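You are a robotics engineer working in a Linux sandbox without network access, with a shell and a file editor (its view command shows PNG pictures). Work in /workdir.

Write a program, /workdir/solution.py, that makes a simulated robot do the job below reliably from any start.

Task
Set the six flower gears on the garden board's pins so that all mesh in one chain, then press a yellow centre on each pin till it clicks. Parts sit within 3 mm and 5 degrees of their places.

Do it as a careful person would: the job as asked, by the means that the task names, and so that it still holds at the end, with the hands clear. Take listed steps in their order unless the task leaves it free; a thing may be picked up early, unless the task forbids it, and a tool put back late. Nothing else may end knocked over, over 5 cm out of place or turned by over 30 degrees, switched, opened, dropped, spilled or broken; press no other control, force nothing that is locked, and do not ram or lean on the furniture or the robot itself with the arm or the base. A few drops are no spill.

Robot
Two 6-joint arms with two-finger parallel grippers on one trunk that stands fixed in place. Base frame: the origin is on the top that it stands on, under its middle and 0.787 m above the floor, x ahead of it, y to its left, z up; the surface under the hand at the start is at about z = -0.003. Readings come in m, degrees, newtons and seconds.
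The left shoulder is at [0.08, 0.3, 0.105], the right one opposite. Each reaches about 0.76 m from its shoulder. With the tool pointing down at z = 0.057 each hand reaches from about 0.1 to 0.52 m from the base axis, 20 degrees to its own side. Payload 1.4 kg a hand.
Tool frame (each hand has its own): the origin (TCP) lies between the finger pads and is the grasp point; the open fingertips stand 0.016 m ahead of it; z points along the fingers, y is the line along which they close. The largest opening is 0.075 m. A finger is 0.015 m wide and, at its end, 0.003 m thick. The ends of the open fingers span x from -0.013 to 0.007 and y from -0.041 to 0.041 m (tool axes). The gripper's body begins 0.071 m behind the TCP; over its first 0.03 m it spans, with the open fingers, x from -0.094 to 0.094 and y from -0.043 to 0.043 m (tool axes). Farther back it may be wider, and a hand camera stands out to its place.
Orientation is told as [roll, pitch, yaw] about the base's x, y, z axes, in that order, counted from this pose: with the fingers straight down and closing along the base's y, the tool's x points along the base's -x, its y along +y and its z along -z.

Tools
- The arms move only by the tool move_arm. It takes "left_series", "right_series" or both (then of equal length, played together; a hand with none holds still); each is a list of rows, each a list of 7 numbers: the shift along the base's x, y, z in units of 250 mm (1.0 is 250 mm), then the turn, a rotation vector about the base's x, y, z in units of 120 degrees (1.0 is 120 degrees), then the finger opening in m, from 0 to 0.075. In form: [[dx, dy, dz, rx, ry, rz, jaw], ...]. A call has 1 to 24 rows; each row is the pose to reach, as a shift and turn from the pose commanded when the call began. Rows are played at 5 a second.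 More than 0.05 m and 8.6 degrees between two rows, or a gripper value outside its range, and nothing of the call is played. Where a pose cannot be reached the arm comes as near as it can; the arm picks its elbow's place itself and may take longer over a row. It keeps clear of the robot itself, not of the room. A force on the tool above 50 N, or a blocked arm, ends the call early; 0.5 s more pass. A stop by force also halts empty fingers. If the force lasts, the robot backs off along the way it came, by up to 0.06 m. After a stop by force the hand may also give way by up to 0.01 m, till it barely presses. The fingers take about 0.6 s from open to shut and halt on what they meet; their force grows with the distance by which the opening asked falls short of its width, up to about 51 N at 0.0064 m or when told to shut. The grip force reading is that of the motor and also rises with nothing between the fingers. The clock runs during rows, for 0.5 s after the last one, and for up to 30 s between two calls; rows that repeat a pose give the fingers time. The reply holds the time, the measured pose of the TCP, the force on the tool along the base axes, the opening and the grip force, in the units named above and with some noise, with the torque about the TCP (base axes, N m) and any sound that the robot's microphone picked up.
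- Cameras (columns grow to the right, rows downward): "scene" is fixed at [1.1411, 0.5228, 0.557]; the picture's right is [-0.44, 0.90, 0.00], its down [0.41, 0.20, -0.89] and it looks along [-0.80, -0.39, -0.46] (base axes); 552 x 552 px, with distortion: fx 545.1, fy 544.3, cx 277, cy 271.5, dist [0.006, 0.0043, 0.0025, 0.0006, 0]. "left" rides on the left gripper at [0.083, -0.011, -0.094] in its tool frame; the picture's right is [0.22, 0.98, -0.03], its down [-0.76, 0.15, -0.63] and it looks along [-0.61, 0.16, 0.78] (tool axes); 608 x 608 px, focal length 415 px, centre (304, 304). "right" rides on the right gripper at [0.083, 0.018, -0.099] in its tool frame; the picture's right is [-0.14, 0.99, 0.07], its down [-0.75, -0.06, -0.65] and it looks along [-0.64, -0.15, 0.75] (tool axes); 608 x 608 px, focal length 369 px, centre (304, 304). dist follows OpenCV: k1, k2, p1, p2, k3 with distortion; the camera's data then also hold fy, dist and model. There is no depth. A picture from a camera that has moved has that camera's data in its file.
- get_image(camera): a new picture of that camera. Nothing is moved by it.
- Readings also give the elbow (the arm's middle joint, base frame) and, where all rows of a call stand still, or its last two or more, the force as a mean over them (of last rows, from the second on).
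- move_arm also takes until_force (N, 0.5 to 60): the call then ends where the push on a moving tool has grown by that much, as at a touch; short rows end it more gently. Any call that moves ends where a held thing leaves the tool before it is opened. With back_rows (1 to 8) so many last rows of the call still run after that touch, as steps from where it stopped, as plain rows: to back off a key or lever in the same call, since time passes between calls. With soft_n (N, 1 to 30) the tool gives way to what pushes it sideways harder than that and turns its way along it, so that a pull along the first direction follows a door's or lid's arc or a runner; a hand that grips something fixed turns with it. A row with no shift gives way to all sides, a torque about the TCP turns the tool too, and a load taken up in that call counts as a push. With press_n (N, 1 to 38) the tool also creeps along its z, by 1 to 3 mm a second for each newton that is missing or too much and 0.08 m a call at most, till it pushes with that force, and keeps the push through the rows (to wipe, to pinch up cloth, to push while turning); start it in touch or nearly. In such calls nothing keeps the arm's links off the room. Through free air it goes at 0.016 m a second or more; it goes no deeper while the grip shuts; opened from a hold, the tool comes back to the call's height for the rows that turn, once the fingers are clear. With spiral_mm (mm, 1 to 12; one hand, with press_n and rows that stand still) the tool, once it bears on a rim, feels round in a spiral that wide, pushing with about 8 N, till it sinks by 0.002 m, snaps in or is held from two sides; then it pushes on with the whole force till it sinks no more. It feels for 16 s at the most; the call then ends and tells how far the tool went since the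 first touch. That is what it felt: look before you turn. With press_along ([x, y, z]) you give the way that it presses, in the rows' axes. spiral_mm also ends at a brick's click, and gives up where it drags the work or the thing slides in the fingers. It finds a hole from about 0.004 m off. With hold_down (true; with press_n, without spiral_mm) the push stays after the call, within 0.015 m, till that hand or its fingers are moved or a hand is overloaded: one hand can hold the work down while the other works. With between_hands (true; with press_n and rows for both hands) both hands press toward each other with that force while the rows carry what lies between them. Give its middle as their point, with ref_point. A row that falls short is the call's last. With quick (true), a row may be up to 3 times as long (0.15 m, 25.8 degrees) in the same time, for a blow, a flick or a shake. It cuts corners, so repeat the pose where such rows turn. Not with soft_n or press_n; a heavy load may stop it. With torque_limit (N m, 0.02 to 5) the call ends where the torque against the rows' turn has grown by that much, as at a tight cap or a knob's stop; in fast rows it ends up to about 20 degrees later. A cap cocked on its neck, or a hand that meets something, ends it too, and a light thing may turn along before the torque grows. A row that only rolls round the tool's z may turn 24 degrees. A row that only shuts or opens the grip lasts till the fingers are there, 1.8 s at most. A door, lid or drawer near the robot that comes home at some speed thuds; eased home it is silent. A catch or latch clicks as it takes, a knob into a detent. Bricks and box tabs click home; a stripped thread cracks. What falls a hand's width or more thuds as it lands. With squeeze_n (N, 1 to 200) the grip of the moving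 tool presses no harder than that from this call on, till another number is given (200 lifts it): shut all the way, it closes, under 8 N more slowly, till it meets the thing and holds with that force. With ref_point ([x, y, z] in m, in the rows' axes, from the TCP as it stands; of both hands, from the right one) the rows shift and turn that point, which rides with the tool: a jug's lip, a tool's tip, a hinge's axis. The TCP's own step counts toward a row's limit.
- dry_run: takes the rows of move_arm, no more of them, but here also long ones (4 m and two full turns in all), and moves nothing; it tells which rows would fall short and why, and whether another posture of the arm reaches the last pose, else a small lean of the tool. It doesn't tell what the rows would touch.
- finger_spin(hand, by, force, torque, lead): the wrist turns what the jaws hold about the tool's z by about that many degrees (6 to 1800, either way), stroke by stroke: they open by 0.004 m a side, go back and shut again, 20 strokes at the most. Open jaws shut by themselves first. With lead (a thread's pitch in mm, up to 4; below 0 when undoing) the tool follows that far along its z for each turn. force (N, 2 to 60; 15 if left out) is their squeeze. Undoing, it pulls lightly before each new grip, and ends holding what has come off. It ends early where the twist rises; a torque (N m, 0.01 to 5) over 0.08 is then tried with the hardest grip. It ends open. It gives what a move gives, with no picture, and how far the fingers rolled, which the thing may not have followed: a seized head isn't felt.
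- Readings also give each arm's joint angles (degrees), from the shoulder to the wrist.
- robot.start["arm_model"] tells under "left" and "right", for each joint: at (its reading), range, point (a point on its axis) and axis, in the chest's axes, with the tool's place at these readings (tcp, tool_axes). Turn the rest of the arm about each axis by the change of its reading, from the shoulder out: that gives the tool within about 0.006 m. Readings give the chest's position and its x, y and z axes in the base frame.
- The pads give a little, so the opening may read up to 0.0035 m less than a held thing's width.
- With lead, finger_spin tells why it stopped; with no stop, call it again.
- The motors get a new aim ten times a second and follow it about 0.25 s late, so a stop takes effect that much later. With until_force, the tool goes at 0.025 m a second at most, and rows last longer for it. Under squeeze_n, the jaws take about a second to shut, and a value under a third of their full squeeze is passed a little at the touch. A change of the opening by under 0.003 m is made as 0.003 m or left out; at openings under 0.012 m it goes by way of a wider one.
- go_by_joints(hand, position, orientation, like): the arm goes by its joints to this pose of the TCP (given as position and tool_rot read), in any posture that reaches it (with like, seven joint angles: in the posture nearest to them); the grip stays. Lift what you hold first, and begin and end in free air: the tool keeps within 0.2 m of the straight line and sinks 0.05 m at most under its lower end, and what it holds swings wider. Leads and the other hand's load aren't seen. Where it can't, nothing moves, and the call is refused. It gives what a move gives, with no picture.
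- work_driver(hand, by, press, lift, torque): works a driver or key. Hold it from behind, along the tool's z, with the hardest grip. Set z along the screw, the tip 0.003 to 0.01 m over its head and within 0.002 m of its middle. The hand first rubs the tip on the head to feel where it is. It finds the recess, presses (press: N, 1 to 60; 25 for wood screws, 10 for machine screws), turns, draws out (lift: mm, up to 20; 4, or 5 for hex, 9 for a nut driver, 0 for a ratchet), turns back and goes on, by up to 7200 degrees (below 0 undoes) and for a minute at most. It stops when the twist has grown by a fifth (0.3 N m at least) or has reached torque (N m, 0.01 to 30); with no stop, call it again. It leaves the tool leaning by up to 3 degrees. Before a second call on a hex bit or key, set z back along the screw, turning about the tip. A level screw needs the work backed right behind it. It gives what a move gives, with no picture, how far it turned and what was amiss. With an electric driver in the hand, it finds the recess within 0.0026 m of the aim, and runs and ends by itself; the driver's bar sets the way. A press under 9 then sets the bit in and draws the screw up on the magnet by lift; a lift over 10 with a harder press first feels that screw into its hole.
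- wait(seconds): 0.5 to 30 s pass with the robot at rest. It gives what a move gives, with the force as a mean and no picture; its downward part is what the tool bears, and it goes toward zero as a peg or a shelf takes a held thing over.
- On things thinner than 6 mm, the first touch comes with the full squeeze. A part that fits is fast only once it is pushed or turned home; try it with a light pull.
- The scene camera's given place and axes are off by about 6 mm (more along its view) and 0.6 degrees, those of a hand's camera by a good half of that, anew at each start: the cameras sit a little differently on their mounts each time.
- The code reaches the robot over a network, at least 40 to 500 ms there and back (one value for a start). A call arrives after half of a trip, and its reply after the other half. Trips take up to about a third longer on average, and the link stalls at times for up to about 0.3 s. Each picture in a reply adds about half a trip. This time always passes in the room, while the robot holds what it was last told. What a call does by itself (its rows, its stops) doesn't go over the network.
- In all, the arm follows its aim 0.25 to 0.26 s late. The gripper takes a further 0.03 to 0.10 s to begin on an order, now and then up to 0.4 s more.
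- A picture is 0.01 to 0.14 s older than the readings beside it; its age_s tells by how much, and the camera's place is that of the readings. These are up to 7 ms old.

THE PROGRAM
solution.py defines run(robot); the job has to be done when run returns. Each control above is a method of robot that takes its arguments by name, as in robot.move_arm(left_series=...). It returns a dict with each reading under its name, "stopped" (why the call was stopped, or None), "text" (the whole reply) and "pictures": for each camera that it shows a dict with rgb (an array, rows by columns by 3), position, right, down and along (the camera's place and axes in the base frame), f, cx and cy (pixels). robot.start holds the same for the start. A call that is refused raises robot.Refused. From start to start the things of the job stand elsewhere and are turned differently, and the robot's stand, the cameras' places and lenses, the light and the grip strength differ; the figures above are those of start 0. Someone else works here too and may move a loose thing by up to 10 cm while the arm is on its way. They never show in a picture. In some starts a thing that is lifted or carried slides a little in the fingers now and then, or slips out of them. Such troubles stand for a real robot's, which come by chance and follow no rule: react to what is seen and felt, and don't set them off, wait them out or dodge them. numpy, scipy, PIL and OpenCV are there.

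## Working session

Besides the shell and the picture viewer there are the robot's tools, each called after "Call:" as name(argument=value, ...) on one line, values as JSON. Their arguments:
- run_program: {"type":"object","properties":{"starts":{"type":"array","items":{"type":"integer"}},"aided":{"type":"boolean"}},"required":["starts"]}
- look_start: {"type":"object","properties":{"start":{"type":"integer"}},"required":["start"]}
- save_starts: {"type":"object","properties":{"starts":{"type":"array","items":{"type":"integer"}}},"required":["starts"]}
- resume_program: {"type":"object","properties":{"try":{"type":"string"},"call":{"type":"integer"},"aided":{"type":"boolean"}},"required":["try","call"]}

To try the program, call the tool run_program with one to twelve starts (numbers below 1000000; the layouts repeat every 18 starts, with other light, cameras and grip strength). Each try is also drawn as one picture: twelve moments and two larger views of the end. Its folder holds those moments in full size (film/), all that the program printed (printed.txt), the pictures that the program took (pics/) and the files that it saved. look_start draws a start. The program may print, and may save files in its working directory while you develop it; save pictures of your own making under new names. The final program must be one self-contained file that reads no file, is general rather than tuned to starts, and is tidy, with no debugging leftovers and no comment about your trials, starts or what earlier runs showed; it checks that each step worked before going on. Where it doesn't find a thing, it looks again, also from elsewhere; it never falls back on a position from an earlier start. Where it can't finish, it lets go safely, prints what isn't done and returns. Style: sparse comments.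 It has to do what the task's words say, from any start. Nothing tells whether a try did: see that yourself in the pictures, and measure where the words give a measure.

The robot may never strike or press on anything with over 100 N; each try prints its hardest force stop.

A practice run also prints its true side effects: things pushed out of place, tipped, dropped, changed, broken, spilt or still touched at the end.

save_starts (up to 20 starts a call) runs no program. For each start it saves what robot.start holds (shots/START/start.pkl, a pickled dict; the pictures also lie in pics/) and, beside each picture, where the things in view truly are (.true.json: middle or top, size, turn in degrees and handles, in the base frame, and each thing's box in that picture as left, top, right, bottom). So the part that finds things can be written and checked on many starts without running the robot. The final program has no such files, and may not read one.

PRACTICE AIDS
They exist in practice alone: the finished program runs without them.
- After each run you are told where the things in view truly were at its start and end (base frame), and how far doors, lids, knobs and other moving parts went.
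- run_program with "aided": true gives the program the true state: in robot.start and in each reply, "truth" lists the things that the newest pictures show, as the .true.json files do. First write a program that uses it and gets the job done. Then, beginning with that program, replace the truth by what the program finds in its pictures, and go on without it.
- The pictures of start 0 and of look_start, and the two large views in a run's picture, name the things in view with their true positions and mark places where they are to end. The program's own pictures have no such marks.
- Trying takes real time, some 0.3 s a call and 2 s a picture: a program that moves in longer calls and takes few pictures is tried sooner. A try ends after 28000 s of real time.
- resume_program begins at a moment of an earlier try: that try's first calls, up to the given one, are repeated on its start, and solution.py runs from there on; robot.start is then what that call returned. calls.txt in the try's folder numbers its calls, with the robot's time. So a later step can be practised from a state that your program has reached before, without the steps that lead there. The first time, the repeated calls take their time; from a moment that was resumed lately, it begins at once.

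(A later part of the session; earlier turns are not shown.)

```bash
cd /workdir && ls && wc -l src/*.py && cat build.sh && cat src/drops.py && cat ed.py
```

```text
__pycache__
build.sh
capset6221.pkl
capset6222.pkl
crop.py
dump.py
e1.py
e2.py
e3.py
e4.py
e5.py
e6.py
ed.py
lg.sh
lib.py
mont.py
pics
runs
shots
show.py
solution.py
src
src_old1
src_old2
src_old3
src_old4
start0
t1.py
t10.py
t11.py
t12.py
t13.py
t14.py
t15.py
t16.py
t17.py
t18.py
t19.py
t2.py
t20.py
t21.py
t22.py
t23.py
t24.py
t25.py
t26.py
t27.py
t28.py
t29.py
t3.py
t30.py
t31.py
t32.py
t33.py
t34.py
t35.py
t36.py
t37.py
t38.py
t39.py
t4.py
t40.py
t41.py
t42.py
t43.py
t44.py
t45.py
t5.py
t6.py
t7.py
t8.py
t9.py
tr.sh
turnset.pkl
v
   216 src/arm.py
   349 src/board.py
     2 src/drops.py
   422 src/job.py
   190 src/kin.py
    50 src/log.py
   291 src/parts.py
    46 src/probe1.py
    51 src/probe2.py
    24 src/probe3.py
    13 src/probe4.py
    16 src/probe5.py
    38 src/probe_base.py
   356 src/room.py
   139 src/view.py
  2203 total
#!/bin/bash
# build.sh dev [extra] : with logging ; build.sh final : clean
cd /workdir
F="src/kin.py src/view.py src/board.py src/parts.py src/arm.py src/room.py src/job.py"
if [ "$1" = final ]; then cat $F | grep -vE '^\s*dbg[(.]' > solution.py; else cat $F $2 src/log.py > solution.py; fi
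python -m py_compile solution.py && wc -l solution.py

DROPS={'centre':4}
def sub(f,*pairs):
    s=open(f'/workdir/src/{f}.py').read()
    for a,b in zip(pairs[::2],pairs[1::2]):
        assert s.count(a)==1,(f,a,s.count(a)); s=s.replace(a,b)
    open(f'/workdir/src/{f}.py','w').write(s)
def span(f,a,b,new):
    s=open(f'/workdir/src/{f}.py').read(); assert s.count(a)==1,(f,a,s.count(a)); i=s.index(a); j=s.index(b,i+1) if b else len(s)
    open(f'/workdir/src/{f}.py','w').write(s[:i]+new+s[j:])
```

```bash
cd /workdir && cat src/job.py
```

```text
# ---------------------------------------------------------------- the job

PAD, FINGERTIPS = np.array([-1.5, 0, 11]) * MM, np.array([[-7, 0, 16.5], [5.3, 0, 16.1]]) * MM
OVER_PINS = 14 * MM
PRESS_FORCES = (10, 18, 26, 34, 42)
ATTEMPTS = 8


def hold_on(part, yaw, lean):
    """The tool's pose on a part, in the part's frame."""
    axes = tool_axes(yaw, lean)
    return frame(axes, flat3(-axes @ PAD, part.grip_floor + part.tip_gap - (FINGERTIPS @ axes[2]).min()))


def before(arm, pose, distance):
    """Where the tool waits to go to pose: back along the fingers or, near the arm's foot, over it."""
    back = pose @ frame(None, -UP * distance)
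    return raised(pose, distance) if arm.posture(back) is None else back


def persist(step, attempts, tidy=lambda: None):
    for _ in range(attempts):
        try:
            step()
            return True
        except Trouble as trouble:
            print(f"Setback: {trouble}.")
            dbg('TROUBLE', trouble)
        with suppress(Trouble):
            tidy()
    return False


class Job:
    def __init__(self, robot):
        self.arms = [Arm(robot, "left"), Arm(robot, "right")]
        self.room = Room(self.arms)
        self.gears, self.caps = {}, {}
        self.load = None

    # planning

    def target(self, item, pin):
        """The poses in which item may sit at that pin, and what the hand must keep clear of there."""
        part, board, step, phase = item.part, self.room.board, 15.0, 0.0
        if isinstance(part, Gear) and pin > 0:
            neighbour, line, step = self.gears[pin - 1], bearing(board.pins[pin] - board.pins[pin - 1]), part.step / RAD
            phase = line + 180 + step * (0.5 - (bearing(neighbour.seat[:, 0]) - line) * RAD / neighbour.part.step)
        gear = self.gears.get(pin)
        solids = self.room.solids([item, gear]) + (part_solids(gear.part, board.pose @ gear.seat)[::2] if gear else [])
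        poses = [board.pose @ frame(spin(phase + a), board.pins[pin] + UP * part.seat_height) for a in np.arange(0, 359, step)]
        return Record(poses=poses, solids=solids, final=True, tip=0)

    def detours(self, item, pin):
        """Targets on the way to the pin: they tip a fallen centre toward upright, or bring a part to a handier place."""
        part, solids = item.part, self.room.solids([item])
        end = item.pose[:3, 3] if part.turn else apply(self.room.board.pose, self.room.board.pins[pin])
        foot = min((arm.chain.foot for arm in self.arms), key=lambda foot: length(foot - end))
        spots = sorted(self.room.free_spots(item), key=lambda s: abs(length(s - foot) - 0.27) + 2 * (s[2] - self.room.table))
        for tip, spot in product((75, 0) if part.turn else (0,), spots):
            if (length(spot - foot) < 0.42) if tip else (length(spot - item.pose[:3, 3]) > 0.02 or part.turn):
                yaws = bearing(spot - foot) + (np.array([-90, 90, -70, 70, -110, 110]) if part.turn else np.arange(0, 360, 30))
                tipped = part.resting(part.turn - tip) @ inv(part.body) if tip else frame()
                yield Record(poses=[frame(spin(yaw), spot) @ tipped for yaw in yaws], solids=solids, final=False, tip=tip)

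    def spare_room(self, arm, pose, hold, part, solids, margin):
        """The arm's clearance with that hold on a part at pose; minus one where it can't reach there and lift from there."""
        goal = pose @ hold
        outward = 3.5 * MM * margin * unit(goal[:3, 3] - arm.chain.foot)
        q = arm.posture(frame(None, UP * self.lift(pose) + outward) @ goal, margin=margin)
        q = None if q is None else arm.posture(goal, q, margin)
        return -1 if q is None else clearance(arm.balls(q, gripper_balls(part.opening, arm.mount)), solids)

    def best_end(self, arm, part, hold, target, margin):
        """The cost and the pose of the best way to set a part, held so, on target."""
        def aside(pose):
            goal = pose @ hold
            return abs(wrap(bearing(goal[:, 1]) - 90 - bearing(goal[:3, 3] - arm.chain.foot)))

        best = math.inf, None
        for pose in sorted(target.poses, key=aside):
            if aside(pose) < 115 and 0.2 * aside(pose) < best[0]:
                spare = self.spare_room(arm, pose, hold, part, target.solids, margin)
                cost = 0.2 * aside(pose) + 3 * max(8 - spare / MM, 0)
                if spare > (0.7 * margin if target.final else -1) * MM and cost < best[0]:
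                    best = cost, pose
        return best

    def holds(self, item, margin):
        """The ways in which a hand can pick item up, cheapest first."""
        part, found = item.part, []
        solids = self.room.solids([item]) + part_solids(part, item.pose)[2:]
        for arm, lean in product(self.arms, range(-40 if part.turn else 0, 50, 5)):
            way, own = item.pose[:3, 3] - arm.chain.foot, bearing(item.pose[:, 0])
            yaws = [own, own + 180] * bool(part.turn) + [bearing(way) + a for a in range(-90, 91, 15) if part.turn != 90]
            for yaw in yaws if length(way) < 0.72 else ():
                hold = hold_on(part, yaw - own, lean)
                spare = self.spare_room(arm, item.pose, hold, part, solids, margin)
                if spare > (margin - 2) * MM:
                    cost = abs(lean) + 0.15 * abs(wrap(yaw - bearing(way))) + 20 * length(way) + 3 * max(8 - spare / MM, 0)
                    cost += item.hindrance(yaw) + part.crank * max(abs(wrap(yaw - own)) - 140, 0) * (0.1 + lean / 50)
                    found.append(Record(arm=arm, hold=hold, yaw=yaw, cost=cost))
                    dbg.note(Record(log=vars(found[-1])), text=(arm.side, lean, round(wrap(yaw - bearing(way))), round(spare / MM)))
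        return sorted(found, key=lambda h: h.cost)

    def plan(self, item, targets, margin):
        """The hold that best serves both to pick item up and to set it on the first possible target, or None."""
        holds = self.holds(item, margin)
        for target in targets:
            best, lowest = None, math.inf
            for h in holds:
                if h.cost < lowest and not (target.tip and abs(h.hold[0, 1]) > 0.1):
                    cost, end = self.best_end(h.arm, item.part, h.hold, target, margin)
                    if h.cost + cost < lowest and h.arm.posture(before(h.arm, item.pose @ h.hold, 50 * MM)) is not None:
                        best, lowest = Record(**vars(h), item=item, end=end, final=target.final), h.cost + cost
            if best:
                dbg('plan', item.part.name, item.part.turn, best.text, round(lowest), margin, '' if target.final else ('DETOUR', target.tip, best.end[:3, 3].round(3).tolist()))
                return best
        return None

    def best_plan(self, kind, pin):
        items = self.choices(kind, pin)
        for direct, margin, item in product((True, False), (2, 0), items):
            if not (direct and item.part.turn):
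                plan = self.plan(item, [self.target(item, pin)] if direct else self.detours(item, pin), margin)
                if plan:
                    return plan
        items[0].lose(items[0].pose[:3, 3])
        raise Trouble(f"no hand can bring the {kind.name} to its pin")

    def lift(self, pose):
        """How far a part at pose has to go straight up."""
        board = self.room.board
        over_pins = board.pose[2, 3] + board.pin_height + OVER_PINS - pose[2, 3]
        return over_pins if board.beyond(pose[:3, 3]) < 0 else 25 * MM

    def choices(self, kind, pin):
        """The loose items of that kind, led by the one that leaves the handiest ones for the later pins."""
        loose = [item for item in self.room.items if item.kind is kind and item.seat is None]
        lost = [item for item in loose if item.pose is None]
        if len(lost) == len(loose):
            self.room.seek(lost[0])
        open_pins = [pin] + [p for p in self.gears if p != pin and p not in self.caps]
        pins = apply(self.room.board.pose, self.room.board.pins[open_pins])

        def strain(order):
            return sum(min(length(item.pose[:3, 3] - arm.chain.foot) ** 4 + length(place - arm.chain.foot) ** 4
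                           for arm in self.arms) for item, place in zip(order, pins))

        return min(permutations(item for item in loose if item.pose is not None), key=strain)

    # looking

    def see_item(self, arm, item, reaches):
        part, view = item.part, arm.look()
        view.hide([apply(inv(view.pose) @ pose, hull) for other, pose in self.room.placed([item])
                   if other.kind is item.kind for hull in other.part.hulls()])
        for reach in reaches:
            loose = reach > 0.01
            match = part.locate(view, Guess(view, item.pose, (reach, reach, 5 * MM), part.rocking if loose else 0.03), loose)
            dbg('see', view.number, match and (match.part.turn, round(match.quality, 2), ((match.pose - item.pose)[:3, 3] / MM).round(1).tolist(), round((match.pose[2, 3] - self.room.table) / MM, 1), round(slant(match.pose), 1), part.walls(view, match.pose)))
            if match and match.quality > part.fair and match.seen > 0.4:
                pose = match.pose
                item.pose = pose if slant(pose) > 3 else frame(spin(bearing(pose[:, 0])), pose[:3, 3])
                item.part, item.walls = match.part, match.part.walls(view, pose) if loose else item.walls
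                dbg.note(view, part=item.part.name, in_camera=inv(view.pose) @ match.pose)
                return
        self.room.mirages.append(item.pose)
        item.lose(item.pose[:3, 3])
        raise Trouble(f"the {part.name} isn't where it was")

    def see_grip(self, arm, view):
        """Updates how the held part lies in the fingers, where it shows well enough."""
        part, tool = arm.held, arm.pose()
        if not arm.grips(part):
            raise Trouble(f"the {part.name} isn't held any more")
        pose = tool @ arm.grip
        view, best = self.room.screened(view, pose), Record(quality=0.4, pose=pose)
        across = unit(np.cross(tool[:3, 1], (pose - view.pose)[:3, 3]))
        axes = np.c_[across, tool[:3, 1], np.cross(across, tool[:3, 1])]
        # A centre's outline between the fingers tells neither its distance nor its tilt.
        free = 1 if isinstance(part, Gear) else 0.02
        for reach, tilt in (((3, 0.5, 2 * free), (0.02, 0.04, 0.02)), ((12, 0.5, 6 * free), (0.05, 0.3 * free, 0.05))):
            match = part.locate(view, Guess(view, pose, np.array(reach) * MM, free * np.array(tilt), axes), reach[2] > 2)
            dbg('grip', view.number, match and (round(match.quality, 2), ((inv(tool) @ match.pose - arm.grip)[:3, 3] / MM).round(1).tolist(), round((inv(tool) @ match.pose)[1, 3] / MM, 2), round(slant(inv(tool @ arm.grip) @ match.pose), 1)), arm.width / MM)
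            if match and match.quality > best.quality + 0.05:
                best = match
            if best.quality > 0.65:
                break
        dbg.note(view, part=arm.held.name, in_camera=inv(view.pose) @ best.pose)
        arm.grip = inv(tool) @ best.pose

    def see_on_pin(self, view, gear):
        """The pose of a seated gear as this view has it, or None."""
        pose = self.room.board.pose @ gear.seat
        match = gear.part.locate(self.room.screened(view, pose), Guess(view, pose, (8 * MM, 8 * MM, 3 * MM), 0.03))
        return match.pose if match and match.quality > 0.45 else None

    def see_board(self, arm, view):
        """The board's pose as this view has it."""
        board, view = self.room.board, copy(view)
        guess = inv(board.pose) @ view.pose
        view.hide(arm.held_hulls())
        nearest = sorted(self.gears.values(), key=lambda gear: length((board.pose @ gear.seat - arm.pose())[:2, 3]))[:2]
        gears = [(gear, pose) for gear in nearest for pose in [self.see_on_pin(view, gear)] if pose is not None]
        view.hide([apply(inv(guess) @ i.seat, h) for i in self.room.items if i.seat is not None for h in i.part.hulls()])
        sight = board.locate(view, guess, hints=[(gear.seat[:3, 3], (inv(view.pose) @ pose)[:3, 3]) for gear, pose in gears])
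        seen, support = view.pose @ inv(sight.camera), len(sight.seen) + (np.bincount(sight.edges[1]) > 12).sum()
        dbg('board', len(sight.seen), len(sight.uv), (board_doubt(sight)[:3] / MM).round(2).tolist(), ((guess - sight.camera)[:3, 3] / MM).round(1).tolist(), round(slant(seen), 1), [(((inv(seen @ g.seat) @ p)[:3, 3] / MM).round(1).tolist(), round(bearing((inv(seen @ g.seat) @ p)[:, 0]), 1)) for g, p in gears])
        for gear, pose in gears:
            off = inv(seen @ gear.seat) @ pose
            if length(off[:3, 3]) < 3 * MM:
                gear.seat, support = gear.seat @ frame(spin(bearing(off[:, 0]))), support + 3
        as_expected = length((guess - sight.camera)[:3, 3]) < 9 * MM and slant(seen) < 2
        board.lost = support < max(2 if as_expected else 5, 0.5 * len(sight.uv))
        if board.lost:
            raise Trouble("the board isn't where it was")
        dbg.note(view, camera=sight.camera)
        board.place(sight)
        return seen

    def see_way(self, arm, seat):
        """The tool's pose that puts the held part in seat, and the part's present pose as from that seat."""
        view = arm.look()
        self.see_grip(arm, view)
        dbg.note(view, seat=seat)
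        place = self.see_board(arm, view) @ seat
        off = inv(place) @ arm.pose() @ arm.grip
        dbg('OFF', (off[:3, 3] / MM).round(1).tolist(), round(bearing(off[:, 0]), 1), round(slant(off), 1), arm.load[:3].tolist())
        return place @ inv(arm.grip), off

    def see_seated(self, arm, item):
        view = arm.look()
        place, pose = self.see_board(arm, view) @ item.seat, self.see_on_pin(view, item)
        off = None if pose is None else inv(place) @ pose
        dbg.note(view, seat=item.seat, part=item.part.name, in_camera=None if pose is None else inv(view.pose) @ pose, released=True)
        dbg('SEATED', view.number, off is not None and ((off[:3, 3] / MM).round(1).tolist(), round(bearing(off[:, 0]), 1), round(slant(off), 1)))
        if off is None or length(off[:2, 3]) > 4 * MM or off[2, 3] > 3 * MM or slant(off) > 4:
            item.lose(place[:3, 3])
            raise Trouble(f"the {item.part.name} doesn't sit on its pin")
        item.seat = item.seat @ frame(spin(bearing(off[:, 0])))

    # handling

    def approach(self, kind, pin):
        """Chooses an item for the pin and brings a hand before it; gives the plan."""
        for _ in range(4):
            plan = self.best_plan(kind, pin)
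            arm, item, was = plan.arm, plan.item, copy(plan.item)
            arm.jaw = kind.opening
            self.room.go(arm, arm.reach(before(arm, item.pose @ plan.hold, 50 * MM)))
            self.see_item(arm, item, (16 * MM, 45 * MM))
            change, harder = inv(was.pose) @ item.pose, item.hindrance(plan.yaw) - was.hindrance(plan.yaw)
            if item.part is was.part and harder < 15 and length(change[:2, 3]) < 12 * MM and length(rotvec(change[:3, :3])) < 15 * RAD:
                return plan
        raise Trouble(f"the {kind.name} doesn't lie still")

    def pick(self, plan):
        arm, item, part = plan.arm, plan.item, plan.item.part
        arm.settle(before(arm, item.pose @ plan.hold, 22 * MM))
        self.see_item(arm, item, (5 * MM,))
        goal = item.pose @ plan.hold
        arm.glide(goal)
        for _ in range(2):
            if (arm.pose() - goal)[2, 3] > 1.5 * MM:
                dbg('down', ((arm.pose() - goal)[:3, 3] / MM).round(1).tolist())
                arm.play([arm.aim + arm.reach(goal) - arm.q])
        if (arm.pose() - goal)[2, 3] > 3 * MM and len(item.failed_yaws) < 2:
            item.failed_yaws.append(plan.yaw)
            raise Trouble(f"something beside the {part.name} is in the fingers' way")
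        arm.set_jaw(0)
        dbg('width', arm.width / MM, part.grip_width / MM, ((arm.pose() - goal)[:3, 3] / MM).round(1).tolist())
        if not arm.grips(part):
            item.failed_yaws.append(plan.yaw)
            raise Trouble(f"the {part.name} wasn't gripped")
        self.load = Record(arm=arm, item=item, home=item.pose, tries=0)
        if isinstance(part, Gear) and slant(item.pose) < 1 and self.room.board.beyond(item.pose[:3, 3]) > 0:
            self.room.vacated.append(item.pose[:3, 3])
        arm.held, arm.grip, item.pose = part, inv(arm.pose()) @ item.pose, None
        arm.grip[1, 3] = 0
        arm.glide(raised(goal, self.lift(self.load.home)))
        self.see_grip(arm, arm.look())

    def lower(self, arm, seat):
        """Carries the held part over its pin, lines it up and lowers it into seat."""
        board, part = self.room.board, arm.held
        rise = board.pin_height - seat[2, 3]
        self.room.go(arm, arm.reach(raised(board.pose @ seat @ inv(arm.grip), rise + OVER_PINS)))
        goal, off = self.see_way(arm, seat)
        for _ in range(3):
            arm.settle(raised(goal, rise + 5 * MM))
            goal, off = self.see_way(arm, seat)
            if length(off[:2, 3]) < 1.5 * MM:
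                break
        arm.clicked = False
        entered = raised(goal, rise - 13 * MM)
        arm.glide(entered, 4 * MM)
        goal, off = self.see_way(arm, seat)
        if off[2, 3] > rise - 4 * MM:
            arm.play([arm.reach(frame(None, way * r * MM) @ entered) + arm.trim for r in (3, 5, 7, 0) for way in circle(6)])
            goal, off = self.see_way(arm, seat)
            if off[2, 3] > rise - 4 * MM:
                raise Trouble(f"the {part.name} missed its pin")
        for twist in (0, 0.25, 0.5) if isinstance(part, Gear) else ():
            for turn in dict.fromkeys((twist, -twist, 0)):
                arm.glide(raised(goal @ arm.grip @ frame(rot(UP * turn * part.step)) @ inv(arm.grip), -(5 + 8 * twist) * MM), 4 * MM)
            goal, off = self.see_way(arm, seat)
            if off[2, 3] < 2.5 * MM:
                break
        if isinstance(part, Gear) and off[2, 3] > 5 * MM:
            raise Trouble(f"the {part.name} doesn't go down its pin")
        return frame(goal[:3, :3], flat3(arm.pose()[:3, 3], goal[2, 3]))

    def click(self, arm, place):
        for forces in (PRESS_FORCES[:-1], PRESS_FORCES):
            for force in forces:
                if not arm.clicked:
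                    arm.press(place, force)
                    dbg('press', force, arm.reply.get('heard'), arm.load[:3].tolist())
            arm.press(place, 1)
            if arm.clicked:
                return
            # Let go for a moment, a centre that is held askew settles square on its pin.
            arm.set_jaw(arm.width + 6 * MM)
            arm.set_jaw(0)
        raise Trouble("the yellow centre didn't click")

    def release(self, arm):
        arm.set_jaw(arm.held.opening)
        arm.held = self.load = None

    def withdraw(self, arm):
        """Lifts the hand, and what it holds, straight up and clear of the pins."""
        lowest = arm.pose() @ (arm.grip if arm.held else frame(None, FINGERTIPS[0]))
        if lowest[2, 3] < 0.09 and self.lift(lowest) > 0:
            arm.glide(raised(arm.pose(), self.lift(lowest)))

    def set_down(self, pose):
        arm, item = self.load.arm, self.load.item
        goal = pose @ inv(arm.grip)
        self.room.go(arm, arm.reach(raised(goal, self.lift(pose))))
        arm.glide(raised(goal, -3 * MM), 4 * MM)
        self.release(arm)
        item.lose(pose[:3, 3])
        self.withdraw(arm)

    def recover(self):
        for arm in self.arms:
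            if arm.held:
                arm.set_jaw(0)
                if not arm.grips(arm.held):
                    print(f"The {arm.held.name} has slipped out of the fingers.")
                    self.load.item.lose(flat3(arm.pose()[:3, 3], self.room.table))
                    self.release(arm)
            elif arm.jaw == 0:
                arm.set_jaw(max(arm.width, 0.02) + 12 * MM)
            self.withdraw(arm)

    def mount(self, part, pin):
        room, done = self.room, self.gears if isinstance(part, Gear) else self.caps
        if room.board.lost:
            room.seek_board()
        for _ in range(0 if self.load else 4):
            plan = self.approach(part, pin)
            self.pick(plan)
            if plan.final:
                break
            self.set_down(plan.end)
        if not self.load:
            raise Trouble(f"the {part.name} still doesn't lie ready for its pin")
        arm, item = self.load.arm, self.load.item
        end = self.best_end(arm, part, inv(arm.grip), self.target(item, pin), -2)[1]
        self.load.tries += 1
        if end is None or item.part.turn or self.load.tries > 2:
            self.set_down(self.load.home)
            raise Trouble(f"the {part.name} needs another grip")
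        seat = inv(room.board.pose) @ end
        place = self.lower(arm, seat)
        if isinstance(part, Cap):
            self.click(arm, place)
        else:
            arm.press(place, 1)
        self.release(arm)
        item.seat = seat
        try:
            self.withdraw(arm)
            if isinstance(part, Gear):
                self.see_seated(arm, item)
        except Trouble:
            if item.seat is None:
                raise
        dbg.done(item)
        done[pin] = item

    def work(self):
        room = self.room
        if not persist(room.survey, 3):
            return
        if all(persist(lambda: self.mount(gear, pin), ATTEMPTS, self.recover) for pin, gear in enumerate(room.gears)):
            for pin in 2 * list(self.gears):
                if pin not in self.caps:
                    persist(lambda: self.mount(room.cap, pin), ATTEMPTS // 2, self.recover)

    def finish(self):
        if self.load and not persist(lambda: self.set_down(self.load.home), 1):
            self.release(self.load.arm)
        for arm in self.arms:
            persist(lambda: self.room.park(arm), 2, self.recover)
        for name, done in (("gears", self.gears), ("centres", self.caps)):
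            if len(done) < len(GEARS):
                print(f"Not done: {len(GEARS) - len(done)} of the {name} are not on their pins.")


def run(robot):
    job = Job(robot)
    dbg.job = job
    try:
        job.work()
    finally:
        job.finish()
```

```bash
cd /workdir && cat src/room.py
```

```text
# ---------------------------------------------------------------- what is on the table

SWIVEL = np.eye(6)[0]
NEAR_SWEEP, FAR_SWEEP = np.array([0, -18, 94, 83, 58, 110.0]), np.array([0, 15, 55, 80, 120, -105.0])
SWEEP = [NEAR_SWEEP + SWIVEL * a for a in range(-100, 39, 23)] + [FAR_SWEEP + SWIVEL * a for a in range(55, -26, -20)]
PARKED = np.array([-25, -8, 80, 80, 90, 0.0])
MAST = solid((0.02, 0), 1.0, 0.05)


def table_grid(step):
    return np.stack(np.meshgrid(np.arange(-0.05, 0.85, step), np.arange(-0.85, 0.85, step)), -1)


def mosaic(views, images, grid, z):
    """The mean of images over the views, laid on the level z."""
    total, weight = 0, 0.3
    for view, image in zip(views, images):
        uv = view.project(flat3(grid, z))
        seen = view.sees(uv)[..., None]
        total, weight = total + sample(image, uv).reshape(grid.shape[:2] + (-1,)) * seen, weight + seen
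    return (total / weight).astype(np.float32)


def tall_things(views, table):
    """Heights over a grid of what stands up: places that, seen from any side, hide the table behind them."""
    grid = table_grid(0.008)

    def shades():
        return (np.log(blur(view.smooth, 2) + 25) for view in views)

    def layer(images, z):
        spots = [view.project(flat3(grid, z)) for view in views]
        return (np.array([sample(image, uv) for image, uv in zip(images, spots)]),
                np.array([view.sees(uv) for view, uv in zip(views, spots)]))

    def middle(colours, seen):
        ranked = np.sort(np.where(seen[..., None], colours, 9), axis=0)
        return np.take_along_axis(ranked, (seen.sum(0) // 2)[None, ..., None], 0)[0]

    def differs(change):
        return length(change - 0.7 * change.mean(-1, keepdims=True))

    colours, seen = layer(shades(), table)
    gains = np.zeros((len(views), 1, 1, 3), np.float32)
    for _ in range(4):
        ground = middle(colours - gains, seen)
        gains[:, 0, 0] = [np.median((c - ground)[s], axis=0) if s.any() else np.zeros(3) for c, s in zip(colours, seen)]
    odd = []
    for view, shade, gain in zip(views, shades(), gains):
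        pixels = np.stack(np.meshgrid(*map(np.arange, view.size)), -1)
        cells = (view.on_plane(pixels, table)[..., :2] - grid[0, 0]) / 0.008
        odd.append(np.clip(differs(shade - gain - sample(ground, cells)) / 0.1 - 1, 0, 1))
    levels, evidence = np.arange(0.04, 0.24, 0.012), []
    for level in levels:
        values, seen = layer(odd, table + level)
        evidence.append(blur((values * seen).sum(0) / (seen.sum(0) + 1), 0.8) - 0.42)
    standing = np.cumsum(evidence, axis=0)
    heights = levels[(standing >= 0.9 * standing.max(0)).argmax(0)]
    return grid, heights * (standing[:5].max(0) > 0.3) * (standing.max(0) > 0.6)


def part_solids(part, pose):
    hulls = [apply(pose, hull) for hull in part.hulls()]
    return [solid(h.mean(0), h[:, 2].max(), length((h - h.mean(0))[:, :2]).max()) for h in hulls]


class Item:
    """A gear or centre: pose is where it lies, if that is known; seat is its pose on the board once it is on a pin."""

    def __init__(self, part):
        self.kind, self.part, self.pose, self.seat = part, part, None, None
        self.last_place, self.walls, self.failed_yaws = None, [], []

    def lose(self, place):
        self.pose, self.seat, self.last_place, self.failed_yaws = None, None, place, []

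    def hindrance(self, yaw):
        """A cost for gripping across a rim, or in a way that has failed."""
        return sum(max(70 - abs(wrap(yaw - bad, 180)), 0) for bad in self.walls + self.failed_yaws)


class Room:
    def __init__(self, arms):
        self.arms, self.board, self.sights = arms, None, []
        self.table, self.items, self.mirages, self.vacated = 0.0, [], [], []
        self.clutter, self.lowest_look = [], 0.25

    def placed(self, without=()):
        """The items whose places are known, with their poses."""
        poses = [(item, item.pose if item.seat is None else self.board.pose @ item.seat) for item in self.items]
        return [(item, pose) for item, pose in poses if pose is not None and item not in without]

    def solids(self, without=()):
        board, found = self.board, [MAST, solid((0, 0), self.table - 0.003, 2)] + self.clutter
        if board:
            found.append(solid(board.pose[:, 3], board.pose[2, 3], 0.004, board.half, bearing(board.pose[:, 0])))
            found += [solid(p, p[2] + board.pin_height, PIN_RADIUS) for p in apply(board.pose, board.pins)]
        return found + [s for item, pose in self.placed(without) for s in part_solids(item.part, pose)]

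    def ground(self, place):
        """The point under place on which a part would lie: on a seated gear, on the board, or on the table or a tray."""
        discs = [pose[2, 3] + DISC for item, pose in self.placed() if item.seat is not None
                 and isinstance(item.part, Gear) and length(place[:2] - pose[:2, 3]) < item.part.radius]
        return flat3(place, max(discs, default=self.board.pose[2, 3] if self.board.beyond(place) < 0 else self.table + 0.003))

    def free_spots(self, item):
        """Level places where item can be put down: where gears lay, and on the board."""
        board, solids = self.board, self.solids([item])
        spots = self.vacated + list(apply(board.pose, box(*[np.linspace(-h, h, 7) for h in board.half - 0.02], (0,))))
        ring = np.c_[np.vstack([circle(24) * r for r in np.linspace(0, item.part.radius + 0.01, 7)]), np.zeros(7 * 24)]
        return [spot for spot in spots if clearance(ring + [*spot + UP * 4 * MM, 0], solids) > 0]

    def screened(self, view, pose):
        """The view without the pins, hubs and centres that stand between the camera and a part at pose."""
        board, view = self.board, copy(view)
        hulls = [apply(board.pose, cylinder(PIN_RADIUS, HUB_TOP, board.pin_height) + pin) for pin in board.pins]
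        hulls += [apply(place, hull) for item, place in self.placed() if length((place - pose)[:3, 3]) > 12 * MM
                  for hull in item.part.hulls()[isinstance(item.part, Gear):]]
        view.hide([apply(inv(view.pose), hull) for hull in hulls if hull[:, 2].max() > pose[2, 3] + 12 * MM
                   and length(hull.mean(0) - view.pose[:3, 3]) < length((pose - view.pose)[:3, 3])])
        return view

    def park(self, arm):
        if np.abs(arm.q - PARKED).max() > 5:
            arm.travel(PARKED, self.solids())

    def go(self, arm, posture, without=()):
        for other in self.arms:
            if other is not arm:
                self.park(other)
        arm.travel(posture, self.solids(without))

    def sweep(self, arm):
        """Views of all the table on the arm's side; each sweep takes them from other places than the one before."""
        views, shift = [], (0, 9, -7)[arm.sweeps % 3]
        arm.sweeps += 1
        for posture in SWEEP:
            self.go(arm, posture + shift * SWIVEL)
            views.append(arm.look())
        return views

    def peer(self, arm, target, roll, nearest):
        """A view of target, from no nearer than nearest, with the wrist rolled; None if there is no place for it."""
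        gripper, solids, yaw = arm.gripper(), self.solids(), bearing(target - arm.chain.foot)
        for farther, aside, lean, sideways in product((0, 0.05, 0.1, 0.16, 0.24), (0, 0.25, -0.25), range(0, 41, 10), (0.2, 0)):
            axes = tool_axes(yaw, lean) @ rot([sideways * roll * RAD, 0, 0]) @ spin(roll)
            sight = unit(np.array([aside, -0.3, 1])) * (nearest + farther)
            goal = frame(axes, target - axes @ apply(arm.mount, sight))
            if goal[2, 3] > self.lowest_look and (goal @ arm.mount)[2, 3] - target[2] > 0.5 * length(sight):
                q = arm.posture(goal)
                if q is not None and clearance(arm.balls(q, gripper), solids) > 0.03 and arm.route(q, solids):
                    self.go(arm, q)
                    return arm.look()
        return None

    def spot_board(self, views):
        """The board's rough place: where most of the table is green."""
        grid = table_grid(0.01)
        green = blur(mosaic(views, (looks_green(v).astype(np.float32) for v in views), grid, BOARD_HEIGHT), 6)
        if green.max() < 0.15:
            raise Trouble("the garden board isn't in view")
        return flat3(grid.reshape(-1, 2)[green.argmax()], BOARD_HEIGHT)

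    def map_board(self, views, spot):
        """Starts the map from the fullest view of the board and adds the others."""
        rectangles = sorted(((*print_rectangle(v, spot), v) for v in views), key=lambda r: -r[0])
        rectangles = [r for r in rectangles if r[0] > 0.15 * rectangles[0][0]]
        if not rectangles:
            raise Trouble("the garden board isn't in view")
        full = [r for r in rectangles if r[0] > 0.9 * rectangles[0][0]]
        _, pose, scale, first = min(full, key=lambda r: length(r[3].pose[:3, 3] - spot))
        board = self.board = Board(pose, scale)
        sight = board.locate(first, board.locate(first, inv(pose) @ first.pose, 0.02, 5).camera, 0.015, 4)
        board.absorb(sight)
        self.sights, waiting = [sight], [r[3] for r in rectangles if r[3] is not first]
        for shift, turn in ((0.03, 5), (0.01, 2)):
            waiting = [view for view in waiting if not self.add_sight(view, shift, turn)]
            board.adjust(self.sights, 2)
            self.calibrate()

    def add_sight(self, view, shift, turn):
        board = self.board
        view.update()
        sight = board.recognise(view, board.pose, shift, turn)
        if not sight:
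            return False
        board.absorb(sight)
        self.sights.append(sight)
        if len(self.sights) in (2, 4, 7):
            board.adjust(self.sights, 1)
        return True

    def calibrate(self):
        """Fits the arms' errors and the board's size so that all sights agree on one level board."""
        count = len(Chain.ERROR_SPREAD)
        spread = np.r_[Chain.ERROR_SPREAD, Chain.ERROR_SPREAD, 0.01, 0.1]
        doubt = np.array([np.hypot(board_doubt(s), np.r_[[0.4 * MM + 0.001 * length(s.camera[:3, 3])] * 3, [0.002] * 3])
                          for s in self.sights])

        def residuals(y):
            x, poses = y * spread, []
            for s in self.sights:
                arm, seen = s.view.arm, inv(s.camera)
                error = x[self.arms.index(arm) * count:][:count]
                seen[:3, 3] *= 1 + x[-1]
                T = arm.chain.true_pose(s.view.q, error) @ arm.mount @ seen
                poses.append(np.r_[T[:3, 3] - UP * (0.02 + x[-2]), T[2, :2], bearing(T[:3, 0]) * RAD])
            poses = np.array(poses)
            # Only changes from sight to sight count sideways, so a board that was moved makes one outlier.
            slides = wrap(np.diff(poses, axis=0), 2 * math.pi) / np.hypot(doubt[1:], doubt[:-1])
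            # In its first posture a tool lies within a few millimetres of where it is read.
            firsts = [(arm.chain.true_pose(arm.first, x[k * count:][:count]) - arm.chain.forward(arm.first)[0])[:3, 3]
                      for k, arm in enumerate(self.arms)]
            return np.r_[(poses / doubt)[:, 2:5].ravel(), slides[:, [0, 1, 5]].ravel()], np.r_[y, np.ravel(firsts) / 0.004]

        y = np.r_[self.arms[0].error, self.arms[1].error, 0, 0] / spread
        y, _ = fit(lambda y: (residuals(y)[0] / 6, y), y, 4, 1e-3)
        y, _ = fit(residuals, y, 6, 1e-3)
        dbg('calibrate', len(self.sights), residuals(y)[0].std())
        x = y * spread
        self.arms[0].error, self.arms[1].error = x[:count], x[count:2 * count]
        self.board.rescale(1 + x[-1])
        self.board.pose[2, 3] = 0.02 + x[-2]
        for s in self.sights:
            s.camera[:3, 3] *= 1 + x[-1]
            s.view.update()
        self.board.place(self.sights[-1])

    def find(self, views, parts):
        """For each of parts, the places where the views show one like it, best first."""
        grid = table_grid(0.003)
        colours = mosaic(views, (np.dstack([p.colour(v) for p in parts]) for v in views), grid, self.table + 0.014)
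        results = []
        for k, part in enumerate(parts):
            size, found = part.radius / 0.003, []
            blobs = blur(colours[..., k], size / 2) - blur(colours[..., k], 1.3 * size)
            for col, row in maxima(blobs, 0.02, 7)[:5 if isinstance(part, Gear) else 24]:
                match = self.confirm(views, part, frame(None, self.ground(flat3(grid[row, col]))))
                if match and all(length((match.pose - other.pose)[:2, 3]) > 1.5 * part.radius for other in found):
                    found.append(match)
            results.append(sorted(found, key=lambda f: -f.quality))
        return results

    def confirm(self, views, part, guess):
        def handicap(view):
            hidden = 1 - view.sees(view.project(apply(guess, circle(12) * (part.radius + 0.01)))).mean()
            way = view.pose[:3, 3] - guess[:3, 3]
            return way @ way / way[2] + hidden + (hidden > 0.5)

        fits = []
        for view in sorted((v for v in views if handicap(v) < 1.3), key=handicap)[:3]:
            match = part.locate(view, Guess(view, guess, (0.016, 0.016, 0.004), part.rocking), True)
            fits.append(Record(**vars(match), view=view) if match else Record(quality=0))
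            if len(fits) == 2 and max(f.quality for f in fits) < 0.4:
                break
        fits.sort(key=lambda f: -f.quality)
        quality = np.mean([f.quality for f in fits[:2]]) if fits else 0
        if quality < 0.3:
            return None
        return Record(part=fits[0].part, pose=fits[0].pose, quality=quality, walls=fits[0].part.walls(fits[0].view, fits[0].pose))

    def renew(self, views):
        """Updates where the loose items lie."""
        def near(pose, others, distance):
            return any(length((pose - other)[:2, 3]) < distance for other in others)

        def in_view(pose):
            return any(v.sees(v.project(pose[:3, 3]), 30) and length((v.pose - pose)[:3, 3]) < 0.45 for v in views)

        loose, views = [item for item in self.items if item.seat is None], [copy(view) for view in views]
        for view in views:
            view.hide([apply(inv(view.pose) @ pose, item.part.hulls()[-1]) for item, pose in self.placed(loose)])
        parts = list(dict.fromkeys(item.kind for item in loose))
        for part, found in zip(parts, self.find(views, parts)):
            dbg('found', part.name, [(round(float(f.quality), 2), f.part.turn) for f in found[:8]])
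            mine = [item for item in loose if item.kind is part]
            taken = [self.board.pose @ item.seat for item in self.items if item.seat is not None and item.kind is part]
            taken += [item.pose for item in loose if part is self.cap and item.kind is not part and item.pose is not None]
            options = [f for f in found if f.quality > part.fair + 0.15 * near(f.pose, self.mirages, 0.012)]
            options += [Record(**vars(i), quality=0.65 if in_view(i.pose) else 2) for i in mine if i.pose is not None]
            mine.sort(key=lambda item: item.pose is not None)
            for item in mine:
                item.pose = None
            for option in sorted(options, key=lambda o: -o.quality):
                if mine and not near(option.pose, taken, 1.5 * part.radius):
                    item = mine.pop()
                    item.part, item.pose, item.walls = option.part, option.pose, option.walls
                    taken.append(item.pose)

    def seek(self, item):
        """Looks for item round its last place, then all over the table."""
        place, views = item.last_place, []
        arms = sorted(self.arms, key=lambda arm: 0 if place is None else length(place - arm.chain.foot))
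        for everywhere, arm in product([False, True][place is None:], arms):
            views += self.sweep(arm) if everywhere else filter(None, [self.peer(arm, place, r, 0.28) for r in (-80, 80)])
            if views:
                self.renew(views)
            if item.pose is not None:
                return
        raise Trouble(f"the {item.part.name} is nowhere to be seen")

    def seek_board(self):
        board = self.board
        for arm, roll in product(sorted(self.arms, key=lambda arm: -length(arm.q - PARKED)), (80, -80, 0, 50, -50)):
            view = self.peer(arm, board.pose[:3, 3], roll, 0.33)
            if view is None:
                continue
            view.hide(arm.held_hulls())
            area, pose, _ = print_rectangle(view, board.pose[:3, 3])
            if area:
                yaw = bearing(board.pose[:, 0])
                pose = frame(spin(yaw + wrap(bearing(pose[:, 0]) - yaw, 90)), pose[:3, 3])
                for guess in [board.pose] + [pose @ frame(spin(turn)) for turn in (0, 180, 90, -90)]:
                    sight = board.recognise(view, guess, 0.03, 5)
                    if sight:
                        dbg('board found', view.number, len(sight.seen), len(sight.uv))
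                        return board.place(sight)
                board.pose = pose
        raise Trouble("the garden board isn't in view")

    def survey(self):
        self.board = None
        for arm in self.arms:
            arm.play(arm.steps([arm.aim, arm.lifted(arm.q, 0.2, 1), arm.lifted(arm.q, 0.3, 1)], 0.035))
        views = self.sweep(self.arms[0]) + self.sweep(self.arms[1])
        spot = self.spot_board(views)
        views += filter(None, [self.peer(arm, spot, roll, 0.33) for arm in self.arms[::-1] for roll in (-100, -65, 65, 100)])
        self.map_board(views, spot)
        board = self.board
        board.choose_pins(self.sights)
        self.table = board.pose[2, 3] - BOARD_HEIGHT * board.pin_height / PIN_HEIGHT
        for view in views:
            view.update()
        self.gears, self.cap = [Gear(colour, board.part_scale()) for colour in board.colours], Cap(board.part_scale())
        self.items = [Item(part) for part in self.gears + [self.cap] * len(board.pins)]
        self.renew(views)
        self.find_clutter(views)

    def find_clutter(self, views):
        grid, heights = tall_things(views, self.table)
        cells = flat3(grid)
        known = self.board.beyond(cells) < 0.012
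        for item in self.items:
            if item.pose is not None:
                known |= length(cells - flat3(item.pose[:3, 3])) < item.part.radius + 0.015
        for arm in self.arms:
            known |= length(cells - arm.chain.foot) < 0.09
        count, labels = cv2.connectedComponents(((heights > 0) & ~known).astype(np.uint8))
        self.clutter, self.lowest_look = [], 0.1
        for cell in (labels == k for k in range(1, count)):
            centre, size, angle = cv2.minAreaRect(grid[cell].astype(np.float32))
            if cell.sum() >= 4:
                self.clutter.append(solid(centre, self.table + np.percentile(heights[cell], 70), 0.006, np.array(size) / 2, angle))
        dbg('clutter', np.round(self.clutter, 2)[:, [0, 1, 2, 4, 5]].tolist() if self.clutter else '')
```

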